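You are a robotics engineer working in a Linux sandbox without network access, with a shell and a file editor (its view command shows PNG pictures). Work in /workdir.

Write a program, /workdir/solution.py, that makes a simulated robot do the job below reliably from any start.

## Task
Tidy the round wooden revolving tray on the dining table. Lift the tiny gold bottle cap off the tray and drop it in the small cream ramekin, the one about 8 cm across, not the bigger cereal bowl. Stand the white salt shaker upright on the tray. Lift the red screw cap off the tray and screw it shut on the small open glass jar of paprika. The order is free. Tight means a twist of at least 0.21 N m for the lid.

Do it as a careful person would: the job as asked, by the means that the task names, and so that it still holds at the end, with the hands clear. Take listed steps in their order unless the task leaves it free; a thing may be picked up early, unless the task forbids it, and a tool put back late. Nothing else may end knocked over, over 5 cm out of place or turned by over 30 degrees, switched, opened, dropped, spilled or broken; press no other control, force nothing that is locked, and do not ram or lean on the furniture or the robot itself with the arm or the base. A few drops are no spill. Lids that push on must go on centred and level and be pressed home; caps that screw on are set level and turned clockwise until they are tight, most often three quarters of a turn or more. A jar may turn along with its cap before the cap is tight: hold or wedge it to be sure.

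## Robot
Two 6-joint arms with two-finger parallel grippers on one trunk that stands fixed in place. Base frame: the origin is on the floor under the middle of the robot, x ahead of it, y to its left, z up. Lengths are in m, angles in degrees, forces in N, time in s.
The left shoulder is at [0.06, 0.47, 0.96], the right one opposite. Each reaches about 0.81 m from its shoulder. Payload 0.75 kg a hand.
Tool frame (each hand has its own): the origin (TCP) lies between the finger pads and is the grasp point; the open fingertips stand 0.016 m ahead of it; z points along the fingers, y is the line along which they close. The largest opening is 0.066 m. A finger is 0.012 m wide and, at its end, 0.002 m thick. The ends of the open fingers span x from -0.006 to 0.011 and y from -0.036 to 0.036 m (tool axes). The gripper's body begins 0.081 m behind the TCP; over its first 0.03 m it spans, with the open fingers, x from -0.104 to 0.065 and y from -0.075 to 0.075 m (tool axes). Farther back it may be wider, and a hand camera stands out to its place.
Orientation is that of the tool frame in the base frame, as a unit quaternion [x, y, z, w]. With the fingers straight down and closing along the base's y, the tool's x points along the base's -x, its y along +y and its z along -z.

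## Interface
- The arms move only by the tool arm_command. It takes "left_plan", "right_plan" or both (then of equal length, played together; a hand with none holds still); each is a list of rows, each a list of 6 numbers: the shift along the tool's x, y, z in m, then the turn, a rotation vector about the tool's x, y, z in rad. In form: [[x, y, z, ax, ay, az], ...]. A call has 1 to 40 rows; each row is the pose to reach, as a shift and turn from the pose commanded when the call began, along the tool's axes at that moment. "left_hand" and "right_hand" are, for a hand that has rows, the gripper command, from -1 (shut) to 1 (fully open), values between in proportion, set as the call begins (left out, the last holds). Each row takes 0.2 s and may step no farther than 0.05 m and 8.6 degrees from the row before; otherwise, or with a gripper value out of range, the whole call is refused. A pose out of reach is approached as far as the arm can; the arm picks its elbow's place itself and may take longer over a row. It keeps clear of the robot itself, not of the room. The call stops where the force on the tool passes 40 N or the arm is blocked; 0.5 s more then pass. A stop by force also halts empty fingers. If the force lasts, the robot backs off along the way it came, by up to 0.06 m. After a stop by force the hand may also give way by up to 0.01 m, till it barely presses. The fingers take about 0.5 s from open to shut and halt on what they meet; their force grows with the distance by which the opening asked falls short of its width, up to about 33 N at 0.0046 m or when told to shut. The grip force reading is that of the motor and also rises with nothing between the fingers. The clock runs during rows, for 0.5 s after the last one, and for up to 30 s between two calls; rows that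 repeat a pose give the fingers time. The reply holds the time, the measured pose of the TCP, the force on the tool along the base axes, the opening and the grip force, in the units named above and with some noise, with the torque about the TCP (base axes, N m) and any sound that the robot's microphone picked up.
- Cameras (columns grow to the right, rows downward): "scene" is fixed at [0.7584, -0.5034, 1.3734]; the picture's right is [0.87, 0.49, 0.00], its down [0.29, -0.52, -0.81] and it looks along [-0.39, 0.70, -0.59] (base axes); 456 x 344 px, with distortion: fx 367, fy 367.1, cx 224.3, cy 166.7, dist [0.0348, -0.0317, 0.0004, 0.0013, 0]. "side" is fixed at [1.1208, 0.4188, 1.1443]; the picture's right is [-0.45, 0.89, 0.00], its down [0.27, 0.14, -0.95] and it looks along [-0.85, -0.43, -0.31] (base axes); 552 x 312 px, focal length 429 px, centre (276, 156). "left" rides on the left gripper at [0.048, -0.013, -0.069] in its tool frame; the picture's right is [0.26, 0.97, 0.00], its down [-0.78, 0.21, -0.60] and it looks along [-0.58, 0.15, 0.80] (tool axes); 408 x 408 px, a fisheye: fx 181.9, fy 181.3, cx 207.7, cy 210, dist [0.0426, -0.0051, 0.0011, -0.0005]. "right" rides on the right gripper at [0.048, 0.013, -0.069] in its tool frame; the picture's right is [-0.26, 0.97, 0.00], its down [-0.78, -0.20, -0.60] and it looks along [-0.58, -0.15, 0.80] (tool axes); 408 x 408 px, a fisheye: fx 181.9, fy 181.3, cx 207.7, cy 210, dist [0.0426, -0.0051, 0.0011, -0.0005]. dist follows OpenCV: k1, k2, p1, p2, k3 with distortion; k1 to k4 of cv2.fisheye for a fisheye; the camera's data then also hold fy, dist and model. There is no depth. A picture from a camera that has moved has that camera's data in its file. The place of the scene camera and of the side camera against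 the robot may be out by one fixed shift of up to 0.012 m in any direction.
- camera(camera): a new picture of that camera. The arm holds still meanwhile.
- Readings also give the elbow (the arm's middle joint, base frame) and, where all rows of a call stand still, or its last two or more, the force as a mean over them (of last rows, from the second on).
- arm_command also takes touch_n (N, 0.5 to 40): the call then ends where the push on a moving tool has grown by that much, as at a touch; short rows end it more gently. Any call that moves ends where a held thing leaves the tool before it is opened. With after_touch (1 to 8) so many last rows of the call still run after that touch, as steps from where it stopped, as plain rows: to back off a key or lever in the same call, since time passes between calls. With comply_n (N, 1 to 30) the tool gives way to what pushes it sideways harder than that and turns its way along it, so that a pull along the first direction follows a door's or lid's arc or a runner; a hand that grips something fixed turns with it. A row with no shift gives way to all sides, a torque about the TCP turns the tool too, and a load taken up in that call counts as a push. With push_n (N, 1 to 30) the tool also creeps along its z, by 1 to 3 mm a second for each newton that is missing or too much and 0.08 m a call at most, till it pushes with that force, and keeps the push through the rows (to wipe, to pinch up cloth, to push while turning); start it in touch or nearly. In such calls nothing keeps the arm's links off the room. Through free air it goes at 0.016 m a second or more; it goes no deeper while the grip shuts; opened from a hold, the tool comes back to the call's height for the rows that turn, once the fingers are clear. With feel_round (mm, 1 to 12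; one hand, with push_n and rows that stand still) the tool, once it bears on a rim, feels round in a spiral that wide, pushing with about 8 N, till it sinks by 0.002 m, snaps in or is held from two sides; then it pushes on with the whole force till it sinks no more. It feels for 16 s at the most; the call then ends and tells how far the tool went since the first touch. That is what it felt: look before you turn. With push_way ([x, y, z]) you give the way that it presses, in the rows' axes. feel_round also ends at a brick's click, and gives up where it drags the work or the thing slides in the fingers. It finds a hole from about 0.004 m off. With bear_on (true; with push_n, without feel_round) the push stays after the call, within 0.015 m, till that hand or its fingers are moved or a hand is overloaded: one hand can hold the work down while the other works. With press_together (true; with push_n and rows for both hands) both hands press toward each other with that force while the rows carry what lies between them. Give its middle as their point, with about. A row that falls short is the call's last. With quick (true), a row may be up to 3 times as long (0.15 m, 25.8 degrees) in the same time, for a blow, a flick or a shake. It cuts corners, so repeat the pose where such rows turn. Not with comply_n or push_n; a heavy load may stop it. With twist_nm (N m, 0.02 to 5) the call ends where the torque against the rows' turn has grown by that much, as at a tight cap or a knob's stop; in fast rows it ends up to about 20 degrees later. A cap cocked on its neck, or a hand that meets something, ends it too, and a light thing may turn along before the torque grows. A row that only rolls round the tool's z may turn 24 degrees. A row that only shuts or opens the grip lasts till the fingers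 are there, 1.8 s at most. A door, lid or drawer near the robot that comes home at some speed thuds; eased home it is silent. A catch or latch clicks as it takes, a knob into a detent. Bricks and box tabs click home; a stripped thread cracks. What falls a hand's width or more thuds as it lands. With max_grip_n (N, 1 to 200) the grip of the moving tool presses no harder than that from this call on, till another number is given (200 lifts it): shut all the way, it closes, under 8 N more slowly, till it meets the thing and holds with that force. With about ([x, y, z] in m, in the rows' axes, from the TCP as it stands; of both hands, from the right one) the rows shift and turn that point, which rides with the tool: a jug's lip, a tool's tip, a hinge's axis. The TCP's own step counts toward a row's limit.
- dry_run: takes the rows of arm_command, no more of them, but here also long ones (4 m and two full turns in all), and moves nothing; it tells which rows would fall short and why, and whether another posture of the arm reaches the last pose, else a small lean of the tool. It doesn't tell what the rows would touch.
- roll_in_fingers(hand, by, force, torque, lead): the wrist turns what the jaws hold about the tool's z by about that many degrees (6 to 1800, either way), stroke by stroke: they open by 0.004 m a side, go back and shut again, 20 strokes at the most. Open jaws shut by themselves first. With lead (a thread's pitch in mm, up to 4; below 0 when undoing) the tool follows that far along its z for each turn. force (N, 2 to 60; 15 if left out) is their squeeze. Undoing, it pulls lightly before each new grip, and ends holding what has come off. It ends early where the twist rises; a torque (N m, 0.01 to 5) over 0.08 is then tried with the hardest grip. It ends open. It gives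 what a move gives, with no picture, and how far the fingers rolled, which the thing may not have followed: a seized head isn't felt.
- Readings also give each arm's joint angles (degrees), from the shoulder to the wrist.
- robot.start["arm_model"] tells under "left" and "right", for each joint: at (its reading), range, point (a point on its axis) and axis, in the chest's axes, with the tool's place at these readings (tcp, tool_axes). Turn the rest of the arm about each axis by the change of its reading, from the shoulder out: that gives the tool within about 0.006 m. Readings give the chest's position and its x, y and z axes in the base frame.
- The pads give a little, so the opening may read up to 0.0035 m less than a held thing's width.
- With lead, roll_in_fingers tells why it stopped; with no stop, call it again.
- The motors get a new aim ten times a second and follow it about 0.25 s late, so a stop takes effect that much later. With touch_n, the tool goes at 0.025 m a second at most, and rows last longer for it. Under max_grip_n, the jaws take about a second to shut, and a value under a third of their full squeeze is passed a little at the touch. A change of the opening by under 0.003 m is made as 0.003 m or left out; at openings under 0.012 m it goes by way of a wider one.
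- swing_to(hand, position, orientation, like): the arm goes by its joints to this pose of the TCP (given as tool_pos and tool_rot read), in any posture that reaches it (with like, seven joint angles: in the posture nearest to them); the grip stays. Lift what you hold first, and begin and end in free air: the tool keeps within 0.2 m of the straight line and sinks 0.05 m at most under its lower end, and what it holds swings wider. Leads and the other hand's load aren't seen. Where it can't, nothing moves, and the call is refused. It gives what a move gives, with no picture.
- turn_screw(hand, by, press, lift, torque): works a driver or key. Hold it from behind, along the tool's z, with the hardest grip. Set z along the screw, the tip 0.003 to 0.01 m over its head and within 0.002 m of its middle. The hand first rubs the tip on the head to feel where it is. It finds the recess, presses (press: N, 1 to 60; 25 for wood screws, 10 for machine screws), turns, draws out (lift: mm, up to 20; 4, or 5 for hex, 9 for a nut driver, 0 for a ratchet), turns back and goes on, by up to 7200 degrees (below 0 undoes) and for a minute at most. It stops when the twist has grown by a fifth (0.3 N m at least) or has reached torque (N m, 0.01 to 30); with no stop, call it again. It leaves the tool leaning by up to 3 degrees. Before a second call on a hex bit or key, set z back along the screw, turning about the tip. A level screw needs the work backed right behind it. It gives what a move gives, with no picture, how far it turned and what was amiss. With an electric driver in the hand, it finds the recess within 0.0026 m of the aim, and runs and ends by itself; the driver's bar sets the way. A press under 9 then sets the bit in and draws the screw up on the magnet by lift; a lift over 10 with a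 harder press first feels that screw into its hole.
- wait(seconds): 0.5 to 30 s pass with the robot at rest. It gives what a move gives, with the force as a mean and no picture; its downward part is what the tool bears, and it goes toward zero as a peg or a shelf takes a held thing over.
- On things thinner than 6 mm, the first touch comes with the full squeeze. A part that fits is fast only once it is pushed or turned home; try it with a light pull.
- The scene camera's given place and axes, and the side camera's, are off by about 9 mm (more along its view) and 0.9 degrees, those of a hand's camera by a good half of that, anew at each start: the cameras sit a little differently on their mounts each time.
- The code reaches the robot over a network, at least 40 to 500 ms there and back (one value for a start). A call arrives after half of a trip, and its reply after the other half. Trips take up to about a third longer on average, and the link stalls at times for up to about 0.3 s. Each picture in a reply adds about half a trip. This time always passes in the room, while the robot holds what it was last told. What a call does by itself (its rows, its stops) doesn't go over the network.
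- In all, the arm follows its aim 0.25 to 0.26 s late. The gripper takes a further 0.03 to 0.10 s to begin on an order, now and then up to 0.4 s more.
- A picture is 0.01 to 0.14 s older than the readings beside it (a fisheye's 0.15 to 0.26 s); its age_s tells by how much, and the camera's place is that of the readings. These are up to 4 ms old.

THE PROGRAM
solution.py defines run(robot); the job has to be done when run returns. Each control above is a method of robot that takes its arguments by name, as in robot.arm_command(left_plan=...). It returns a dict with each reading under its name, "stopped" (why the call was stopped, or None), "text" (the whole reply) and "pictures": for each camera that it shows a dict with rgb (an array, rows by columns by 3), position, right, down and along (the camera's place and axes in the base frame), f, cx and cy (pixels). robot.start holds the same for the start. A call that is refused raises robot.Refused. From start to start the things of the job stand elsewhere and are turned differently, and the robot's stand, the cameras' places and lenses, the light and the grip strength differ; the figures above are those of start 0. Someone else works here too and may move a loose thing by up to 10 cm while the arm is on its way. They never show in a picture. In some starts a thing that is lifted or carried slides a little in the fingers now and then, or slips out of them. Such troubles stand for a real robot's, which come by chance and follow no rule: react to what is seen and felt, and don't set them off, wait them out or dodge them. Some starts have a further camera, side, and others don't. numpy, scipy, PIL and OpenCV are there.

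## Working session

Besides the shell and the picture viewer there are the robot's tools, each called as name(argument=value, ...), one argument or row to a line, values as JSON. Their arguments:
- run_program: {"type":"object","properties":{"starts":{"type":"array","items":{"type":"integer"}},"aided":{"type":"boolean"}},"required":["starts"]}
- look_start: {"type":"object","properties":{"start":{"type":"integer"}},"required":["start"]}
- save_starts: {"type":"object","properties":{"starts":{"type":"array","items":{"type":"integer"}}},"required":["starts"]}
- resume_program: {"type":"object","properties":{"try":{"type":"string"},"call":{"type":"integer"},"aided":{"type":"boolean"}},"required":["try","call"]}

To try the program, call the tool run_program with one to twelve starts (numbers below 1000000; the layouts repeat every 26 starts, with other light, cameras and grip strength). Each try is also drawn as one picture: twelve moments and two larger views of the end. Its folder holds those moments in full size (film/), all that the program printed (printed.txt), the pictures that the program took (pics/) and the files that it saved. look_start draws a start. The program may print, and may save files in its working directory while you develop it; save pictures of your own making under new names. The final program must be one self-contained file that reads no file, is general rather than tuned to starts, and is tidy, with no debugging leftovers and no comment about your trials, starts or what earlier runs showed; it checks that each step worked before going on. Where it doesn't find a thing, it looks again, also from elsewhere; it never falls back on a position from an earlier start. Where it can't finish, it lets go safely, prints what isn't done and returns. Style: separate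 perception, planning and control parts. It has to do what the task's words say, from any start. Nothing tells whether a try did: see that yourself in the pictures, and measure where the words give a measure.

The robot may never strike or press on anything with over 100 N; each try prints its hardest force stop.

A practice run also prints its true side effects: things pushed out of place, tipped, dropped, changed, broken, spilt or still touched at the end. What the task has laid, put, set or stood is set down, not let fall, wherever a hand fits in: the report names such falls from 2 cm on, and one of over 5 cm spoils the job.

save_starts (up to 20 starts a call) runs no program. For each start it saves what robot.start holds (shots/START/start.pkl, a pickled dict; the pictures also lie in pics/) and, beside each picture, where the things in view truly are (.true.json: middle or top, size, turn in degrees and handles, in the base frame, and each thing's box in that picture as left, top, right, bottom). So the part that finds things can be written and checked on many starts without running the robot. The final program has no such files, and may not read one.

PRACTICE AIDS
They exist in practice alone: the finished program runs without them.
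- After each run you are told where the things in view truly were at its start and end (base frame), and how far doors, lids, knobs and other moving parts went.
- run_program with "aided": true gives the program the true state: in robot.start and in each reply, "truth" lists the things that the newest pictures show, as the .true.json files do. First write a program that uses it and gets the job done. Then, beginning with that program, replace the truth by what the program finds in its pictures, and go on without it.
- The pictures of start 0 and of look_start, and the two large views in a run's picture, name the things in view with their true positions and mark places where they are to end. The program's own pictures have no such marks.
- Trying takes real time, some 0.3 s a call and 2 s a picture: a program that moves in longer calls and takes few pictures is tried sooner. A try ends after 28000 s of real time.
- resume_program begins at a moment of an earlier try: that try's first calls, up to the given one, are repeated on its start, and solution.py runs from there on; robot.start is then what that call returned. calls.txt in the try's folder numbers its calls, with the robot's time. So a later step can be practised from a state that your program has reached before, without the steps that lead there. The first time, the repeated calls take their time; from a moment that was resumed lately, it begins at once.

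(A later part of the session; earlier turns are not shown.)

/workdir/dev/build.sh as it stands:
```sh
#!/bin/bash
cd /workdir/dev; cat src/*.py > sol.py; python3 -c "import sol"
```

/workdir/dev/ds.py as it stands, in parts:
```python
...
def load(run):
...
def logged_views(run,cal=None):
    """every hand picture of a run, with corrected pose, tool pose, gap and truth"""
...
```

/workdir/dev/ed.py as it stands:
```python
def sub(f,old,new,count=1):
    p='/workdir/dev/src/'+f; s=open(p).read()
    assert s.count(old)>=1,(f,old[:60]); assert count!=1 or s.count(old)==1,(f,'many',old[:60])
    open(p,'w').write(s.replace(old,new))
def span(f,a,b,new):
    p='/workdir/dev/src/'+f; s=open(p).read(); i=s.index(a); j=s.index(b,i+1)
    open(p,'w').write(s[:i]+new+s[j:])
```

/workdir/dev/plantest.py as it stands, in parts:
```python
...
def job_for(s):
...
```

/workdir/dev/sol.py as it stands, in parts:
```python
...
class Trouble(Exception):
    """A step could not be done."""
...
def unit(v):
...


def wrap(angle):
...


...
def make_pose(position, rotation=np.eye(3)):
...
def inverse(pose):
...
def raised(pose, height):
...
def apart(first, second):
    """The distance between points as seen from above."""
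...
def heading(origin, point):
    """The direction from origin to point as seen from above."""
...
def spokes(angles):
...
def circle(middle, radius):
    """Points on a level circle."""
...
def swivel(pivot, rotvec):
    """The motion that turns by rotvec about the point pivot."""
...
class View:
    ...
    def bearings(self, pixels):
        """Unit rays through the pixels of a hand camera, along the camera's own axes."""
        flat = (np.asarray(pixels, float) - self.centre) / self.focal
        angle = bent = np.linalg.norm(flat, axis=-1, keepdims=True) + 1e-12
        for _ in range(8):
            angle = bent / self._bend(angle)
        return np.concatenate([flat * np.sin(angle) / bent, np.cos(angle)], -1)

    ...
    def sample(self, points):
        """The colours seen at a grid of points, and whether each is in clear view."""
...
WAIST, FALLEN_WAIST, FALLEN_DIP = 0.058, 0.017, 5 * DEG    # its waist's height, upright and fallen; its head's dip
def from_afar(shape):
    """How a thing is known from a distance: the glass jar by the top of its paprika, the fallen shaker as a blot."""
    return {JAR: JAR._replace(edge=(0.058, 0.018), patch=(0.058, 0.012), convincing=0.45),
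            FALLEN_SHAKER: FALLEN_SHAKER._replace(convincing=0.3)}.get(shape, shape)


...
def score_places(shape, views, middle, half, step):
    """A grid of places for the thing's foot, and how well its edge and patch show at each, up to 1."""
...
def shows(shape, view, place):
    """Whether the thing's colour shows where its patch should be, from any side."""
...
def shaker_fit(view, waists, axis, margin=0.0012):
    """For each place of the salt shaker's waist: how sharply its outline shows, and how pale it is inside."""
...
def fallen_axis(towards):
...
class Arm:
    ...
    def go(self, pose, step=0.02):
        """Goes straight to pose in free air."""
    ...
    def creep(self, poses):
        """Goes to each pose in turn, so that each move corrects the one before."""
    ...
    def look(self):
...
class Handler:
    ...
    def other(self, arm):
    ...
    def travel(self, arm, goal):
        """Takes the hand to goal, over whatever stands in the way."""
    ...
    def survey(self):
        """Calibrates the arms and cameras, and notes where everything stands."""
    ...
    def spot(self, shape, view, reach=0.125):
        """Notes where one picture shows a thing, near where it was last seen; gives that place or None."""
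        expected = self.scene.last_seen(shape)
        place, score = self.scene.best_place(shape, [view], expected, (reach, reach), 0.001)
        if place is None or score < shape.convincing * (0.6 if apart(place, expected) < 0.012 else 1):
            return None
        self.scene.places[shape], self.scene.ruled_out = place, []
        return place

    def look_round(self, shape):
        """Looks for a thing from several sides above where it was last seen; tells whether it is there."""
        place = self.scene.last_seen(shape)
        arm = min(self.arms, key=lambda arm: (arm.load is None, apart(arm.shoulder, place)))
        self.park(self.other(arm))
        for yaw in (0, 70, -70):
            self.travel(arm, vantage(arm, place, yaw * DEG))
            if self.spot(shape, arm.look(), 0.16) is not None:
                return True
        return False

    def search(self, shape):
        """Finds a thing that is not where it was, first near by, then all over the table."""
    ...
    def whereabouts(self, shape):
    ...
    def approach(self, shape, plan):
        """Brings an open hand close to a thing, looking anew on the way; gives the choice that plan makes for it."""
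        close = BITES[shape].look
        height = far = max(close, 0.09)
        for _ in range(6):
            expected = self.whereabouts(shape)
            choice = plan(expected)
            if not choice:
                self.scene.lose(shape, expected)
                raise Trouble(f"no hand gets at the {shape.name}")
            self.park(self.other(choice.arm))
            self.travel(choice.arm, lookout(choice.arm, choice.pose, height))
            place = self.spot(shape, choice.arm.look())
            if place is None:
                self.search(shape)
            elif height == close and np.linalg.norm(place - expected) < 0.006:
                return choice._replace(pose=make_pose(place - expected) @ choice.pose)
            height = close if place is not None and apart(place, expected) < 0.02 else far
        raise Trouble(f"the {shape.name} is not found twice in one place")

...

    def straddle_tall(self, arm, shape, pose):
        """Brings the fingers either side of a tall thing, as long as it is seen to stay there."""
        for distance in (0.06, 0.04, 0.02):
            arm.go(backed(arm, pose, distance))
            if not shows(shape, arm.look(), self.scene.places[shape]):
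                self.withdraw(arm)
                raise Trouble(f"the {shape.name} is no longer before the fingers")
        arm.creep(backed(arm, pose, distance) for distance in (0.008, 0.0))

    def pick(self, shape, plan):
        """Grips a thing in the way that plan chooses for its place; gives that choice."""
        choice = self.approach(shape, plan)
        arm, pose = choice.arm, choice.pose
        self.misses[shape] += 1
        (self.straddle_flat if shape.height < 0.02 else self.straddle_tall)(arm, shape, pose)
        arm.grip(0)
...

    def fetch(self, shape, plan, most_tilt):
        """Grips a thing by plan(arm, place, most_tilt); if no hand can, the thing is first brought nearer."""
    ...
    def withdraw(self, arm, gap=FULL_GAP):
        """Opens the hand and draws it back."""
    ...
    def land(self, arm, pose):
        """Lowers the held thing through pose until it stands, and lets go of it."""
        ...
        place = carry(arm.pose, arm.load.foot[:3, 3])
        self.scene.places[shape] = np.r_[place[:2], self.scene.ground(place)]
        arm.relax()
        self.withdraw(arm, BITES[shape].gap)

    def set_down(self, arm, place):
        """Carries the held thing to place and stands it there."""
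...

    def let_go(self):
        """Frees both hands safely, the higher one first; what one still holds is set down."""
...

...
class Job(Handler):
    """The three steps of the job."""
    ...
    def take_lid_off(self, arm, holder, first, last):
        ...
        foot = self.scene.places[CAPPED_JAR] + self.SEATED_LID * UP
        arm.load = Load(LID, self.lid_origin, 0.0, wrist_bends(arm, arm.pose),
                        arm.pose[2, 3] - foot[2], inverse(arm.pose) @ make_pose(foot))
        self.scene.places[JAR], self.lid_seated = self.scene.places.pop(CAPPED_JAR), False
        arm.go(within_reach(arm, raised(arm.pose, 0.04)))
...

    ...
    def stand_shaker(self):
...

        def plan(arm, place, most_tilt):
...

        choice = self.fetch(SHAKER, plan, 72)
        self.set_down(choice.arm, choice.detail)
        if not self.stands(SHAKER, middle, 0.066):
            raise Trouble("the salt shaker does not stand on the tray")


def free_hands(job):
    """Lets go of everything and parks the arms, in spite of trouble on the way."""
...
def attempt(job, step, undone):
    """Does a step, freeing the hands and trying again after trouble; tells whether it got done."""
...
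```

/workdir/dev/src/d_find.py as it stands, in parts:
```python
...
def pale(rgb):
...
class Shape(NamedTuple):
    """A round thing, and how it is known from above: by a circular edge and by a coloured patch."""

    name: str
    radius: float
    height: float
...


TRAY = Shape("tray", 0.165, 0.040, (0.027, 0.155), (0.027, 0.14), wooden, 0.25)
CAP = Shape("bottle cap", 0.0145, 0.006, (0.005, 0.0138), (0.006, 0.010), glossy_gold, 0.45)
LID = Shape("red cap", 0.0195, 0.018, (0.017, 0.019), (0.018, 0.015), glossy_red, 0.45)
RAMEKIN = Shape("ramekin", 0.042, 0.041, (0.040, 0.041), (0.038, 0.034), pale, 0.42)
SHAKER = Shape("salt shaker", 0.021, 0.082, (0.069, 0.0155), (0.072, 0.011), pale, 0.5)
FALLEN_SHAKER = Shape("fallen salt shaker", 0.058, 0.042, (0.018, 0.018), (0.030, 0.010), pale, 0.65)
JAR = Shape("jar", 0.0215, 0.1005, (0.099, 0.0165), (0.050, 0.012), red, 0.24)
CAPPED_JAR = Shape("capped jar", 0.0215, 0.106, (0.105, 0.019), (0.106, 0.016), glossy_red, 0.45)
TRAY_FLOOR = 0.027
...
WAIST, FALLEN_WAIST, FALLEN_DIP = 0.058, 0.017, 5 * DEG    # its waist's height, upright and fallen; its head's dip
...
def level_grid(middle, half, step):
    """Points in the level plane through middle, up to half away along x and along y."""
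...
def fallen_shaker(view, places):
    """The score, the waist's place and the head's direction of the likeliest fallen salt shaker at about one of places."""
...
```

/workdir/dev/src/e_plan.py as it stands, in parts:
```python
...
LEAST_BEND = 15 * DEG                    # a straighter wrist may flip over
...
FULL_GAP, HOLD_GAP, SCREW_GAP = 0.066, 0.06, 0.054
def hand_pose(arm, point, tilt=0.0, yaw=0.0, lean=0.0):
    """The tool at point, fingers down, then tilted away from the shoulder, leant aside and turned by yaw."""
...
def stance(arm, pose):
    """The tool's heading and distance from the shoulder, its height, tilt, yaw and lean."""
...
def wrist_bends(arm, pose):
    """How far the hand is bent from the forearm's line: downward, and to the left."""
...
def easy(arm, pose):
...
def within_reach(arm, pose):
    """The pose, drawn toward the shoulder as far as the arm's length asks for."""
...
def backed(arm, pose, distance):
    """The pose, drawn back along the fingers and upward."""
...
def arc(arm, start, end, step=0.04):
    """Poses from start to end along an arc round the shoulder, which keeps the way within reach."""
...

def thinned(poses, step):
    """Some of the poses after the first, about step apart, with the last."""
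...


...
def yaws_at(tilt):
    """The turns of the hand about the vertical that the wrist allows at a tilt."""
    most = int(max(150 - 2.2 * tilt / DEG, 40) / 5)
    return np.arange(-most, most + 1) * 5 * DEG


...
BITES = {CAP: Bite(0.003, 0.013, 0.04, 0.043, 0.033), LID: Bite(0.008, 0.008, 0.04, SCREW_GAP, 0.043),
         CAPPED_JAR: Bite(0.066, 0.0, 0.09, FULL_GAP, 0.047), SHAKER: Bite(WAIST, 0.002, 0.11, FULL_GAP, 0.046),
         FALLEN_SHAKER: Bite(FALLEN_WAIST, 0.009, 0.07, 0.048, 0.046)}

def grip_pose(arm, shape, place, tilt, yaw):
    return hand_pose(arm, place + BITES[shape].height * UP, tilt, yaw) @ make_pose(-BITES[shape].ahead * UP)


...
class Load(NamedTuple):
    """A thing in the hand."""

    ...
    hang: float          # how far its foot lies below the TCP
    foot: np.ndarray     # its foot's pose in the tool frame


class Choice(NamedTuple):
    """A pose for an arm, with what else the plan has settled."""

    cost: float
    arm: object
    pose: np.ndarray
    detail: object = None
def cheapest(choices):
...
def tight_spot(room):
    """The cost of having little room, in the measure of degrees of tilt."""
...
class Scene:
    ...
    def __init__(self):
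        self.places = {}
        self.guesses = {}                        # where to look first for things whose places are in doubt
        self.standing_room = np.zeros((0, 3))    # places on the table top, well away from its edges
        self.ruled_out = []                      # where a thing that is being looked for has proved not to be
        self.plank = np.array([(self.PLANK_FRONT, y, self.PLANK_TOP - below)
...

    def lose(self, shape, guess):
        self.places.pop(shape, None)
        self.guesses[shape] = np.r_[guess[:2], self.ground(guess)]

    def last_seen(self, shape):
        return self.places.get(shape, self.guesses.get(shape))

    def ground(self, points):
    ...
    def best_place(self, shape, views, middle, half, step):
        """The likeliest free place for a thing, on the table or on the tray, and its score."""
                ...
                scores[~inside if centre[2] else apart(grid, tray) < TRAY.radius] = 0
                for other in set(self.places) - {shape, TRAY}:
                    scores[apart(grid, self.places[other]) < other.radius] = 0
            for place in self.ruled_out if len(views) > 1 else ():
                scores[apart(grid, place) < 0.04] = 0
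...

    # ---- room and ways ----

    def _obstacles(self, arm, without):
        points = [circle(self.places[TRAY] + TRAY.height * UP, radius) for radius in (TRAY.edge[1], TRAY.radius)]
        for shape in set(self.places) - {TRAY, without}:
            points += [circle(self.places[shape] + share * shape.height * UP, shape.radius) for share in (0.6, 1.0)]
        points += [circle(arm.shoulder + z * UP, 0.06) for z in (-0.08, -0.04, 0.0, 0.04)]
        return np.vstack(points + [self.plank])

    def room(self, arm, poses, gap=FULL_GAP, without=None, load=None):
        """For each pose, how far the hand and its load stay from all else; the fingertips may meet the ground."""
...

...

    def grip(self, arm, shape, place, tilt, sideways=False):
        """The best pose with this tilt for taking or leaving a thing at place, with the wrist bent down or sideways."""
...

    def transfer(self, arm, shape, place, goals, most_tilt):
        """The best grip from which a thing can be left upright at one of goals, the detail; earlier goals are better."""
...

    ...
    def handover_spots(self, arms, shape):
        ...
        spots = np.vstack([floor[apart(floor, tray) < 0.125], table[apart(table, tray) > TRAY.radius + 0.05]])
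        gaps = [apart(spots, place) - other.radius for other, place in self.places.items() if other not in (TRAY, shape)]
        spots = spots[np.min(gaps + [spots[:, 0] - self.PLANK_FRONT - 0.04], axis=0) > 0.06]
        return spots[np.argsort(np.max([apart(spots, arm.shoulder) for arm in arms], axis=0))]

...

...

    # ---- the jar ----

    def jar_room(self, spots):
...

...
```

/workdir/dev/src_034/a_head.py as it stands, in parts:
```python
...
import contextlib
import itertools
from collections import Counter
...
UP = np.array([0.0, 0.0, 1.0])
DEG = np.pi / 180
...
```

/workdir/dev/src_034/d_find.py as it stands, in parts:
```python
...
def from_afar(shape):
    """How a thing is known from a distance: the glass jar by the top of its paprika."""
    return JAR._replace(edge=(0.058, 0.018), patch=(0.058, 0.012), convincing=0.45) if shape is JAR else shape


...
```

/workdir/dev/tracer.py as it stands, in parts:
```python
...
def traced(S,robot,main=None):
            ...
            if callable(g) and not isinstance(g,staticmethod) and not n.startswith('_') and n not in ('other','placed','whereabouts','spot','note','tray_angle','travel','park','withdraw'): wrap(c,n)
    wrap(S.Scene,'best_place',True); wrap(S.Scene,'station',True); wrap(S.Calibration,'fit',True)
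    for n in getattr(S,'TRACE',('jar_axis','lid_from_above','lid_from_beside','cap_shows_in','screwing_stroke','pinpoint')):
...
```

```bash
cd /workdir/dev; cat > /tmp/e.py <<'E'
from ed import *
sub('d_find.py','Shape("fallen salt shaker"','Shape("salt shaker"')
sub('d_find.py','Shape("capped jar"','Shape("jar"')
sub('d_find.py','''    name: str
''','''    name: str           # the same for all forms of one thing
''')
sub('e_plan.py','most = int(max(150 - 2.2 * tilt / DEG, 40) / 5)','most = int(max(150 - 2.2 * abs(tilt) / DEG, 40) / 5)')
sub('e_plan.py','''def grip_pose(arm, shape, place, tilt, yaw):
    return hand_pose(arm, place + BITES[shape].height * UP, tilt, yaw) @''','''def grip_pose(arm, shape, place, tilt, yaw, lean=0.0):
    return hand_pose(arm, place + BITES[shape].height * UP, tilt, yaw, lean) @''')
sub('e_plan.py','''    foot: np.ndarray     # its foot's pose in the tool frame

''','''    foot: np.ndarray     # its foot's pose in the tool frame

    @classmethod
    def of(cls, arm, pose, shape, place):
        """The thing that stands at place while the hand holds it in pose."""
        return cls(shape, place, stance(arm, pose)[3], wrist_bends(arm, pose), pose[2, 3] - place[2],
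                   inverse(pose) @ make_pose(place))

''')
sub('e_plan.py','''        self.ruled_out = []  ''','''        self.shaker_heading = 0.0                # where the salt shaker's head points, if it has fallen
        self.ruled_out = []  ''')
sub('e_plan.py','''    def lose(self, shape, guess):
        self.places.pop(shape, None)
        self.guesses[shape] = np.r_[guess[:2], self.ground(guess)]

    def last_seen(self, shape):
        return self.places.get(shape, self.guesses.get(shape))
''','''    def others(self, shape):
        """The things other than this one and the tray, each with its place."""
        return [(other, place) for other, place in self.places.items() if other.name not in (shape.name, TRAY.name)]

    def lose(self, shape, guess):
        self.places = {other: place for other, place in self.places.items() if other.name != shape.name}
        self.guesses[shape.name] = np.r_[guess[:2], self.ground(guess)]

    def put(self, shape, place):
        self.lose(shape, place)
        self.places[shape] = place

    def last_seen(self, shape):
        return self.places.get(shape, self.guesses.get(shape.name))
''')
sub('e_plan.py','''                for other in set(self.places) - {shape, TRAY}:
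                    scores[apart(grid, self.places[other]) < other.radius] = 0
''','''                for other, place in self.others(shape):
                    scores[apart(grid, place) < other.radius] = 0
''')
sub('e_plan.py','''    # ---- room and ways ----
''','''    def best_fallen_place(self, view, middle, reach):
        """The likeliest place for the fallen salt shaker's waist, and its score; notes which way it points."""
        places = level_grid(middle * (1, 1, 0), (reach, reach), 0.004).reshape(-1, 3)
        places[:, 2] = self.ground(places)
        rgb, clear = view.sample(places[None] + FALLEN_WAIST * UP)
        free = [apart(places, place) > other.radius for other, place in self.others(SHAKER)]
        places = places[np.all(free + [(pale(rgb) * clear)[0] > 0.5], axis=0)]
        if not len(places):
            return None, 0.0
        score, place, self.shaker_heading = fallen_shaker(view, places)
        return place, score

    # ---- room and ways ----
''')
sub('e_plan.py','''        for shape in set(self.places) - {TRAY, without}:
            points += [circle(self.places[shape] + share * shape.height * UP, shape.radius) for share in (0.6, 1.0)]
''','''        for shape, place in self.others(without):
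            points += [circle(place + share * shape.height * UP, shape.radius) for share in (0.6, 1.0)]
''')
sub('e_plan.py','gap=FULL_GAP, without=None, load=None','gap=FULL_GAP, without=TRAY, load=None')
span('e_plan.py','    def grip(self, arm, shape','    def transfer(','''    def best_grip(self, arm, shape, choices, sideways=False):
        """The best of choices for gripping a thing, given the room there, with the wrist bent down or sideways."""
        choices = [choice for choice in choices
                   if easy(arm, choice.pose) and wrist_bends(arm, choice.pose)[sideways] > LEAST_BEND]
        if not choices:
            return None
        rooms = [self.room(arm, [backed(arm, choice.pose, distance) for choice in choices], BITES[shape].gap, shape)
                 for distance in (0.0, 0.04)]
        return cheapest(choice._replace(cost=choice.cost + cost + 10 * sideways)
                        for choice, cost in zip(choices, tight_spot(np.min(rooms, axis=0))) if np.isfinite(cost))

    def grip(self, arm, shape, place, tilt, sideways=False):
        """The best pose with this tilt for taking or leaving a thing at place."""
        return self.best_grip(arm, shape, [Choice((tilt + 0.05 * abs(yaw)) / DEG, arm, grip_pose(arm, shape, place, tilt, yaw))
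                                           for yaw in yaws_at(tilt)], sideways)

''')
sub('e_plan.py','''        gaps = [apart(spots, place) - other.radius for other, place in self.places.items() if other not in (TRAY, shape)]
''','''        gaps = [apart(spots, place) - other.radius for other, place in self.others(shape)]
''')
sub('e_plan.py','''    # ---- the jar ----
''','''    # ---- the fallen salt shaker ----

    def fallen_grip(self, arm, place, facing, tilt):
        """The best pose for the fallen shaker at place, with the hand facing along it and tilted that way."""
        yaw = wrap(facing - heading(arm.shoulder, place))
        choices = [Choice((0.3 * abs(tilt) + abs(lean)) / DEG, arm, grip_pose(arm, FALLEN_SHAKER, place, tilt, yaw, lean))
                   for lean in np.arange(-16, 17, 8) * DEG if abs(yaw) < 155 * DEG]
        return self.best_grip(arm, FALLEN_SHAKER, choices)

    def rescue(self, arms, place):
        """The best grip on the fallen shaker; the detail is its next form, place and grip, on the tray.

        A hand that leans over its head can stand it up by tilting. If none gets at it so, it is laid where one does.
        """
        middle = self.places[TRAY] + TRAY_FLOOR * UP
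        spots = sorted(level_grid(middle, (0.08, 0.08), 0.04).reshape(-1, 3), key=lambda spot: apart(spot, middle))[:13]
        spots = [spot for spot in spots if all(apart(spot, at) > 0.07 + other.radius for other, at in self.others(SHAKER))]

        @functools.cache
        def stands(arm, tilt):
            return [(spot, leave) for spot in spots for sideways in (False, True)
                    if (leave := self.grip(arm, SHAKER, spot, tilt + 90 * DEG + FALLEN_DIP, sideways))]

        def rightings(place, towards):
            for arm, tilt in itertools.product(arms, np.arange(-35, -19, 5) * DEG):
                take = self.fallen_grip(arm, place, towards, tilt)
                for spot, leave in stands(arm, tilt) if take else ():
                    if stays_bent(arm, raised(take.pose, 0.06), leave.pose):
                        yield take._replace(cost=take.cost + leave.cost + 200 * apart(spot, middle),
                                            detail=(SHAKER, spot, leave.pose))

        @functools.cache
        def promise(index, towards):
            nearest = min(apart(spots[index], arm.shoulder) for arm in arms)
            return 100 * nearest + (0 if any(rightings(spots[index], towards)) else 200)

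        def shunts():
            for arm, flip in itertools.product(arms, (0, np.pi)):
                takes = [(take, tilt) for tilt in np.arange(-35, 56, 5) * DEG
                         if (take := self.fallen_grip(arm, place, self.shaker_heading + flip, tilt))]
                for (take, tilt), index, towards in itertools.product(
                        sorted(takes, key=lambda pair: pair[0].cost)[:3], range(len(spots)), np.arange(0, 360, 30) * DEG):
                    leave = self.fallen_grip(arm, spots[index], towards + flip, tilt)
                    if leave and stays_bent(arm, raised(take.pose, 0.06), leave.pose):
                        yield take._replace(cost=take.cost + leave.cost + promise(index, towards),
                                            detail=(FALLEN_SHAKER, spots[index], leave.pose))

        return cheapest(rightings(place, self.shaker_heading)) or cheapest(shunts())

    # ---- the jar ----
''')
sub('e_plan.py','''def thinned(''','''def stays_bent(arm, start, end):
    """Whether the wrist keeps from straightening on the arc from start to end."""
    return all(np.hypot(*wrist_bends(arm, pose)) > LEAST_BEND for pose in arc(arm, start, end))


def thinned(''')
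sub('a_head.py','import itertools','import functools\nimport itertools')
E
PYTHONPATH=/workdir/dev:$PYTHONPATH python3 /tmp/e.py; ./build.sh; cat > rescuetest.py <<'E'
from plantest import *
rng=np.random.default_rng(int(sys.argv[1])); res=[]
for k in range(int(sys.argv[2])):
    s=rng.integers(26); j=job_for(s); S=j.scene; T=S.places[TRAY]; sh=S.places.pop(SHAKER)
    del S.places[LID]; del S.places[CAP]; S.places[CAPPED_JAR]=S.places.pop(JAR)
    while True:
        p=sh+unit(T-sh)*rng.uniform(0.02,0.16)+np.r_[rng.normal(0,0.04,2),0]; h=rng.uniform(-np.pi,np.pi)
        ends=np.array([p-0.058*spokes(np.array(h)),p+0.02*spokes(np.array(h))]); dd=apart(ends,T)
        if (dd.min()>0.185 or dd.max()<0.135): break
    p[2]=S.ground(p); o=[]; t=time.time()
    head='%2d p%s h%4.0f L%.2f R%.2f'%(s,(p*1000).round(),h/DEG,*[apart(p,a.shoulder) for a in j.arms])
    for step in range(4):
        S.put(FALLEN_SHAKER,p); S.shaker_heading=h; c=S.rescue(j.arms,p)
        if not c: o.append('NONE'); break
        shape,goal,pose=c.detail; a=stance(c.arm,c.pose)/DEG; b=stance(c.arm,pose)/DEG
        o.append('%s t%.0f y%.0f l%.0f -> t%.0f y%.0f l%.0f c%.0f o%.0f'%(c.arm.side[0],*a[3:],*b[3:],c.cost,1000*apart(goal,T)))
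        if shape is SHAKER: break
        ax=(pose@inverse(c.pose))[:3,:3]@spokes(np.array(h)); h=np.arctan2(ax[1],ax[0]); p=goal
    print(head,' | '.join(o),'%.0fs'%(time.time()-t))
E
python3 rescuetest.py 0 40
```

```text
22 p[582. -82.   0.] h 113 L0.76 R0.65 NONE 0s
16 p[ 445. -280.   27.] h  16 L0.84 R0.43 r t-25 y-10 l0 -> t70 y40 l0 c106 o80 0s
14 p[ 611. -160.    0.] h-168 L0.84 R0.63 NONE 0s
24 p[603. -28.   0.] h-135 L0.74 R0.70 r t45 y6 l0 -> t45 y-3 l0 c72 o80 | l t-20 y-77 l0 -> t75 y10 l0 c91 o0 2s
 0 p[576.  26.  27.] h  68 L0.68 R0.72 r t50 y24 l0 -> t50 y41 l0 c92 o80 | l t-35 y133 l0 -> t60 y-35 l0 c80 o40 1s
17 p[606. -50.  27.] h   9 L0.75 R0.69 r t40 y-29 l0 -> t40 y11 l0 c86 o80 | l t-35 y103 l-8 -> t60 y-40 l0 c80 o0 1s
 9 p[577. -85.   0.] h-161 L0.76 R0.64 r t30 y-18 l8 -> t30 y-23 l16 c99 o57 | l t-20 y-107 l0 -> t75 y15 l0 c100 o40 1s
 8 p[559.   6.  27.] h  29 L0.68 R0.69 r t35 y-15 l0 -> t35 y5 l0 c76 o80 | l t-35 y102 l0 -> t60 y15 l0 c81 o0 1s
23 p[538.  91.  27.] h  11 L0.61 R0.74 l t20 y49 l0 -> t20 y43 l0 c58 o80 | l t-35 y42 l0 -> t60 y15 l0 c81 o0 7s
 7 p[554.  85.  27.] h 173 L0.63 R0.74 l t-25 y-149 l0 -> t70 y15 l0 c88 o0 0s
21 p[560.  15.   0.] h 116 L0.68 R0.70 l t25 y-22 l16 -> t25 y-145 l0 c71 o80 | l t-35 y35 l0 -> t60 y15 l0 c81 o0 5s
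24 p[ 602. -146.    0.] h-170 L0.82 R0.63 r t30 y-21 l0 -> t30 y-24 l16 c90 o80 | l t-25 y-107 l0 -> t70 y15 l0 c88 o0 1s
24 p[575. -51.   0.] h 154 L0.73 R0.66 NONE 0s
18 p[613. -44.  27.] h -87 L0.75 R0.70 NONE 0s
 7 p[657. -46.   0.] h 165 L0.79 R0.73 NONE 0s
 6 p[ 486. -499.    0.] h 125 L1.06 R0.43 r t-30 y129 l0 -> t65 y10 l0 c84 o0 0s
24 p[563. -48.   0.] h  73 L0.72 R0.66 r t40 y33 l0 -> t40 y2 l0 c74 o57 | l t-35 y102 l0 -> t60 y15 l0 c81 o0 1s
 3 p[ 362. -466.    0.] h 172 L0.98 R0.30 r t0 y-9 l0 -> t-0 y-128 l0 c39 o80 | r t-20 y52 l0 -> t75 y10 l0 c95 o0 6s
18 p[572. -22.  27.] h 137 L0.71 R0.68 l t40 y1 l0 -> t40 y-47 l0 c84 o80 | l t-35 y133 l0 -> t60 y-40 l0 c80 o40 1s
20 p[469.  33.  27.] h -66 L0.60 R0.65 l t10 y-19 l0 -> t10 y43 l0 c53 o80 | l t-35 y42 l0 -> t60 y15 l0 c81 o0 6s
 1 p[ 478. -255.   27.] h 165 L0.84 R0.47 r t-35 y137 l0 -> t60 y15 l-0 c81 o0 0s
 4 p[525.  12.  27.] h -91 L0.65 R0.67 r t-35 y-137 l8 -> t60 y15 l0 c89 o0 0s
14 p[571. -63.  27.] h -38 L0.74 R0.65 l t50 y9 l-16 -> t50 y-47 l-0 c136 o80 | r t-35 y-138 l16 -> t60 y15 l0 c102 o0 0s
 3 p[ 451. -318.   27.] h-110 L0.88 R0.42 r t-30 y-131 l0 -> t65 y15 l0 c85 o0 0s
20 p[450. -83.   0.] h  26 L0.68 R0.55 NONE 0s
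13 p[ 439. -320.   27.] h-155 L0.88 R0.41 r t0 y4 l0 -> t0 y-131 l0 c61 o80 | r t-35 y49 l0 -> t60 y15 l0 c81 o0 6s
 5 p[560. -50.  27.] h-109 L0.72 R0.65 r t-35 y-149 l0 -> t60 y15 l0 c81 o0 0s
22 p[598. -65.   0.] h-114 L0.76 R0.67 r t-35 y-151 l0 -> t60 y-30 l0 c80 o40 0s
 6 p[ 425. -301.   27.] h 101 L0.85 R0.40 r t-35 y76 l0 -> t60 y15 l0 c81 o0 0s
25 p[592. -80.   0.] h-149 L0.77 R0.66 r t35 y-5 l0 -> t35 y6 l0 c76 o57 | l t-20 y-77 l0 -> t75 y10 l0 c99 o40 1s
21 p[611.  -9.   0.] h  15 L0.73 R0.72 NONE 0s
18 p[579.  -0.  27.] h 149 L0.70 R0.70 l t40 y11 l0 -> t40 y-47 l0 c84 o80 | l t-35 y133 l0 -> t60 y-40 l0 c80 o40 1s
 4 p[ 641. -107.    0.] h 117 L0.82 R0.69 NONE 0s
12 p[511.  91.  27.] h  76 L0.59 R0.72 l t-35 y116 l0 -> t60 y15 l0 c81 o0 0s
16 p[ 413. -306.   27.] h 179 L0.85 R0.39 r t-20 y154 l0 -> t75 y10 l0 c91 o0 0s
14 p[ 611. -174.    0.] h 104 L0.85 R0.62 NONE 0s
 0 p[618. -61.  27.] h-153 L0.77 R0.69 r t35 y-10 l0 -> t35 y10 l0 c107 o80 | l t-20 y-76 l16 -> t75 y40 l0 c149 o40 1s
14 p[ 700. -149.    0.] h  31 L0.89 R0.72 r t45 y4 l0 -> t45 y11 l0 c93 o80 | l t-35 y103 l-16 -> t60 y-40 l0 c93 o0 1s
22 p[542. -80.   0.] h  29 L0.73 R0.62 NONE 0s
12 p[494.  63.  27.] h -17 L0.59 R0.69 l t10 y26 l0 -> t10 y43 l0 c57 o80 | l t-25 y43 l0 -> t70 y15 l0 c88 o0 7s
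```

```bash
cd /workdir/dev; cat > /tmp/e.py <<'E'
from ed import *
span('e_plan.py','        def shunts():','        return cheapest(rightings(','''        def shunts():
            for arm, flip, tilt in itertools.product(arms, (0, np.pi), np.arange(-30, 56, 10) * DEG):
                takes = {skew: self.fallen_grip(arm, place, self.shaker_heading + flip + skew * DEG, tilt)
                         for skew in (0, -15, 15)}
                take = cheapest(take._replace(cost=take.cost + 2 * abs(skew)) for skew, take in takes.items() if take)
                for index, towards in itertools.product(range(len(spots)), np.arange(0, 360, 30) * DEG) if take else ():
                    leave = self.fallen_grip(arm, spots[index], towards + flip, tilt)
                    if leave and stays_bent(arm, raised(take.pose, 0.06), leave.pose):
                        yield take._replace(cost=take.cost + leave.cost + promise(index, towards),
                                            detail=(FALLEN_SHAKER, spots[index], leave.pose))

''')
E
PYTHONPATH=/workdir/dev:$PYTHONPATH python3 /tmp/e.py; ./build.sh; sed -i "s/    head='%2d p%s h%4.0f L%.2f R%.2f'%(s,(p\*1000).round(),h\/DEG,/    head='%2d p%s rim%.0f h%4.0f L%.2f R%.2f'%(s,(p*1000).round(),1000*apart(p,T)-165,h\/DEG,/" rescuetest.py; (python3 rescuetest.py 0 40 > /tmp/r0.txt & python3 rescuetest.py 1 40 > /tmp/r1.txt; wait); cat /tmp/r0.txt /tmp/r1.txt | grep "NONE\||.*|"; cat /tmp/r0.txt /tmp/r1.txt | awk '{print $NF}' | sort -n | tail -3
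```

```text
18 p[613. -44.  27.] rim-57 h -87 L0.75 R0.70 r t50 y41 l-8 -> t50 y40 l0 c142 o80 | l t20 y-32 l0 -> t20 y-47 l0 c72 o80 | r t-35 y-140 l16 -> t60 y15 l0 c102 o0 3s
 7 p[657. -46.   0.] rim74 h 165 L0.79 R0.73 NONE 0s
21 p[611.  -9.   0.] rim122 h  15 L0.73 R0.72 NONE 0s
 4 p[ 641. -107.    0.] rim47 h 117 L0.82 R0.69 NONE 0s
13 p[ 387. -380.    0.] rim24 h 163 L0.91 R0.34 NONE 0s
14s
15s
15s
```

```bash
cd /workdir/dev; cat > /tmp/v.py <<'E'
from ds import *
import glob
st=[];ly=[]
for run in sorted(r.split('/')[-1] for r in glob.glob('/workdir/runs/03[2-4]_*') if '.' not in r.split('/')[-1]):
    for v in logged_views(run)[22:]:
        t=v.truth.get('salt shaker')
        if not t: continue
        c=np.array(t['centre'])-(0,0,.75)
        if apart(v.tool[:3,3],c)>0.12 or v.tool[2,3]<0.14 or v.gap<0.06: continue
        g=np.r_[c[:2],0.027*(c[2]>0.06)]
        G,s=score_places(SHAKER,[v],g,(.08,.08),.001); p=G.reshape(-1,3)[s.argmax()]
        e=shaker_fit(v,level_grid(p+WAIST*UP,(.005,.005),.001).reshape(-1,3),UP)[0].max()
        (ly if t.get('tilt',0)>45 else st).append((round(float(e),2),round(float(s.max()),2),run[9:],v.call,round(float(apart(v.eye,c))*1000)))
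print(len(st),sorted(st)[:14]); print(sorted(st,key=lambda x:x[1])[:5]); print(ly)
E
PYTHONPATH=/workdir/dev:$PYTHONPATH python3 /tmp/v.py
```

```text
79 [(0.43, 0.81, '154', 190, 87), (0.45, 0.81, '154', 188, 84), (0.47, 0.62, '117', 220, 46), (0.47, 0.65, '162', 267, 40), (0.47, 0.75, '171', 280, 47), (0.48, 0.69, '141', 318, 48), (0.48, 0.74, '157', 235, 51), (0.48, 0.77, '172', 224, 55), (0.49, 0.74, '133', 238, 48), (0.49, 0.76, '135', 221, 45), (0.49, 0.82, '158', 278, 82), (0.5, 0.74, '169', 198, 45), (0.5, 0.76, '172', 246, 42), (0.5, 0.84, '171', 227, 81)]
[(0.47, 0.62, '117', 220, 46), (0.47, 0.65, '162', 267, 40), (0.61, 0.68, '171', 246, 131), (0.66, 0.69, '119', 235, 88), (0.69, 0.69, '138', 197, 145)]
[(0.45, 0.51, '166', 250, 136), (0.44, 0.56, '166', 253, 120), (0.44, 0.55, '166', 268, 116), (0.45, 0.58, '166', 283, 119), (0.43, 0.55, '166', 296, 117), (0.44, 0.54, '166', 312, 118)]
```

```bash
cd /workdir/dev; cat > /tmp/e.py <<'E'
from ed import *
sub('d_find.py','FALLEN_SHAKER = Shape("salt shaker", 0.058, 0.042, (0.018, 0.018), (0.030, 0.010), pale, 0.65)','FALLEN_SHAKER = SHAKER._replace(radius=0.058, height=0.042, convincing=0.65)    # placed by its waist')
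sub('d_find.py','''    """How a thing is known from a distance: the glass jar by the top of its paprika, the fallen shaker as a blot."""
    return {JAR: JAR._replace(edge=(0.058, 0.018), patch=(0.058, 0.012), convincing=0.45),
            FALLEN_SHAKER: FALLEN_SHAKER._replace(convincing=0.3)}.get(shape, shape)
''','''    """How a thing is known from a distance: the glass jar by the top of its paprika."""
    return JAR._replace(edge=(0.058, 0.018), patch=(0.058, 0.012), convincing=0.45) if shape is JAR else shape
''')
sub('e_plan.py','''    def best_fallen_place(self''','''    def likeliest(self, shape, view, middle, reach):
        """The form, place and score with which one picture shows a thing near middle; the shaker may stand or lie."""
        if shape.name != SHAKER.name:
            return shape, *self.best_place(shape, [view], middle, (reach, reach), 0.001)
        standing = self.best_place(SHAKER, [view], middle, (reach, reach), 0.001)
        lying = self.best_fallen_place(view, middle, reach)
        lies = lying[1] > max(standing[1], FALLEN_SHAKER.convincing - 0.1 * (FALLEN_SHAKER in self.places))
        return (FALLEN_SHAKER, *lying) if lies else (SHAKER, *standing)

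    def best_fallen_place(self''')
sub('e_plan.py','''        self.guesses = {}                        # where to look first for things whose places are in doubt
''','''        self.guesses = {}                        # by name, where to look first for things whose places are in doubt
''')
span('g_job.py','''        expected = self.scene.last_seen(shape)
        place, score''','    def look_round','''        expected = self.scene.last_seen(shape)
        form, place, score = self.scene.likeliest(shape, view, expected, reach)
        if place is None or score < form.convincing * (0.6 if apart(place, expected) < 0.012 else 1):
            return None
        self.scene.put(form, place)
        self.scene.ruled_out = []
        if form is not shape:
            raise Trouble(f"the {shape.name} has {'fallen over' if form is FALLEN_SHAKER else 'come upright'}")
        return place

''')
span('g_job.py','    def straddle_tall','    def pick(','''    def stays(self, shape, view):
        """Whether a close picture still shows a tall thing in its place; after a miss less will do."""
        place = self.scene.places[shape]
        if shape is CAPPED_JAR:
            return shows(shape, view, place)
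        waists = level_grid(place + BITES[shape].height * UP, (0.005, 0.005), 0.001).reshape(-1, 3)
        axis = UP if shape is SHAKER else fallen_axis(self.scene.shaker_heading)
        return shaker_fit(view, waists, axis)[0].max() > 0.47 - 0.03 * self.misses[shape]

    def straddle_tall(self, arm, shape, pose):
        """Brings the fingers either side of a tall thing, as long as it is seen to stay there."""
        if BITES[shape].gap < FULL_GAP:
            arm.grip(BITES[shape].gap)
        for distance in (0.06, 0.04, 0.02):
            arm.go(backed(arm, pose, distance))
            if not self.stays(shape, arm.look()):
                self.withdraw(arm, BITES[shape].gap)
                raise Trouble(f"the {shape.name} is no longer before the fingers")
        arm.creep(backed(arm, pose, distance) for distance in (0.008, 0.0))

''')
sub('g_job.py','''        for _ in range(6):
            expected = self.whereabouts(shape)
            choice = plan(expected)
            if not choice:
                self.scene.lose(shape, expected)
''','''        for looks in range(6):
            expected = self.whereabouts(shape)
            choice = plan(expected)
            if not choice:
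                if not looks:
                    self.scene.lose(shape, expected)
''')
span('g_job.py','    def set_down(','    def let_go','''    def bring(self, arm, pose):
        """Carries the held thing to where it rests with the hand in pose, and leaves it there."""
        self.travel(arm, raised(pose, 0.022))
        arm.go(raised(pose, 0.015))
        self.land(arm, pose)

    def set_down(self, arm, place):
        """Stands the held thing at place."""
        choice = self.scene.leave(arm, place)
        if not choice:
            raise Trouble(f"there is no room to set the {arm.load.shape.name} down")
        self.bring(arm, raised(choice.pose, place[2] + arm.load.hang - choice.pose[2, 3]))

''')
sub('g_job.py','''        self.scene.places[shape] = np.r_[place[:2], self.scene.ground(place)]
''','''        self.scene.put(shape, np.r_[place[:2], self.scene.ground(place)])
''')
sub('g_job.py','''        arm.load = Load(LID, self.lid_origin, 0.0, wrist_bends(arm, arm.pose),
                        arm.pose[2, 3] - foot[2], inverse(arm.pose) @ make_pose(foot))
''','''        arm.load = Load.of(arm, arm.pose, LID, foot)._replace(origin=self.lid_origin)
''')
sub('g_job.py','''        choice = self.fetch(SHAKER, plan, 72)
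        self.set_down(choice.arm, choice.detail)
        if not self.stands(SHAKER, middle, 0.066):
            raise Trouble("the salt shaker does not stand on the tray")
''','''        if FALLEN_SHAKER in self.scene.places:
            self.right_shaker()
            if self.stands(SHAKER, middle, 0.055):
                return
        choice = self.fetch(SHAKER, plan, 72)
        self.set_down(choice.arm, choice.detail)
        if not self.stands(SHAKER, middle, 0.066):
            raise Trouble("the salt shaker does not stand on the tray")

    def right_shaker(self):
        """Stands the fallen salt shaker up on the tray, laying it there first if need be."""
        for _ in range(4):
            self.search(FALLEN_SHAKER)
            _, arm, _, (form, place, pose) = self.pick(FALLEN_SHAKER, functools.partial(self.scene.rescue, self.arms))
            arm.load = Load.of(arm, pose, form, place)
            self.bring(arm, pose)
            if form is SHAKER:
                return
        raise Trouble("no hand can stand the fallen salt shaker up")
''')
sub('g_job.py','''    for _ in range(6):
        try:
            step()''','''    for _ in range(8):
        try:
            step()''')
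E
PYTHONPATH=/workdir/dev:$PYTHONPATH python3 /tmp/e.py; ./build.sh
sed -i "s/wrap(S.Scene,'best_place',True);/wrap(S.Scene,'best_place',True); wrap(S.Scene,'best_fallen_place',True); wrap(S.Scene,'rescue',True);/" tracer.py
cat > exp4.py <<'E'
"""dev: lays the shaker down on purpose, then lets the program recover"""
import sys; sys.path.insert(0,'/workdir/dev')
import sol as S, tracer, numpy as np
from sol import *
def main(rec):
    job=Job(rec); job.survey(); sc=job.scene; rng=np.random.default_rng(int(abs(rec.start['left_force'][0]*1000+rec.start['right_force'][1]*77+rec.start['right_tool_pos'][1]*1e4)))
    attempt(job,job.drop_cap,'cap')
    arm=job.fetch(LID,sc.lid_transfer,33).arm
    T=sc.places[TRAY]
    for spot in sc.standing_room[np.argsort(apart(sc.standing_room,sc.places[JAR]))]:
        if apart(spot,T)>0.22 and all(apart(spot,p)>o.radius+0.05 for o,p in sc.others(LID)) and spot[0]>0.25 and sc.leave(arm,spot): job.set_down(arm,spot); break
    for k in range(2):
        mid=T+TRAY_FLOOR*UP
        c=job.fetch(SHAKER,lambda a,p,m: sc.transfer(a,SHAKER,p,[mid+o*spokes(heading(mid,a.shoulder)) for o in (0,.05)],m),60); arm=c.arm; p0=arm.load.origin
        for _ in range(300):
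            p=p0+np.r_[rng.normal(0,0.04,2),0]; p[2]=sc.ground(p); h=rng.uniform(-np.pi,np.pi); d=apart(np.array([p,p+0.08*spokes(np.array(h))]),T)
            if not (d.min()>0.19 or d.max()<0.13): continue
            pose=swivel(p+0.02*spokes(np.array(h)),38*DEG*spokes(np.array(h+np.pi/2)))@make_pose(p-p0)@arm.pose
            if easy(arm,raised(pose,0.02)) and wrist_bends(arm,pose)[0]>LEAST_BEND and sc.room(arm,[pose],without=SHAKER)[0]>0.005: break
        else: print('no lay'); return
        job.travel(arm,raised(pose,0.03)); arm.go(raised(pose,0.003)); arm.grip(FULL_GAP); arm.go(within_reach(arm,raised(arm.pose,0.07))); arm.load=None; sc.lose(SHAKER,p); free_hands(job)
        t=rec.truth['salt shaker']; n=len(rec.log); print('[%d] laid'%n,t['centre'],t.get('tilt'),'h%.0f'%(h/DEG))
        ok=attempt(job,job.stand_shaker,'shaker'); t=rec.truth['salt shaker']; print('[%d] ->'%len(rec.log),ok,t['centre'],t.get('tilt'))
        if not ok: break
    free_hands(job)
def run(robot): tracer.traced(S,robot,main)
E
cat > ../solution.py <<'E'
import sys; sys.path.insert(0,'/workdir/dev')
from exp4 import run
E
```

```text
(no output)
```

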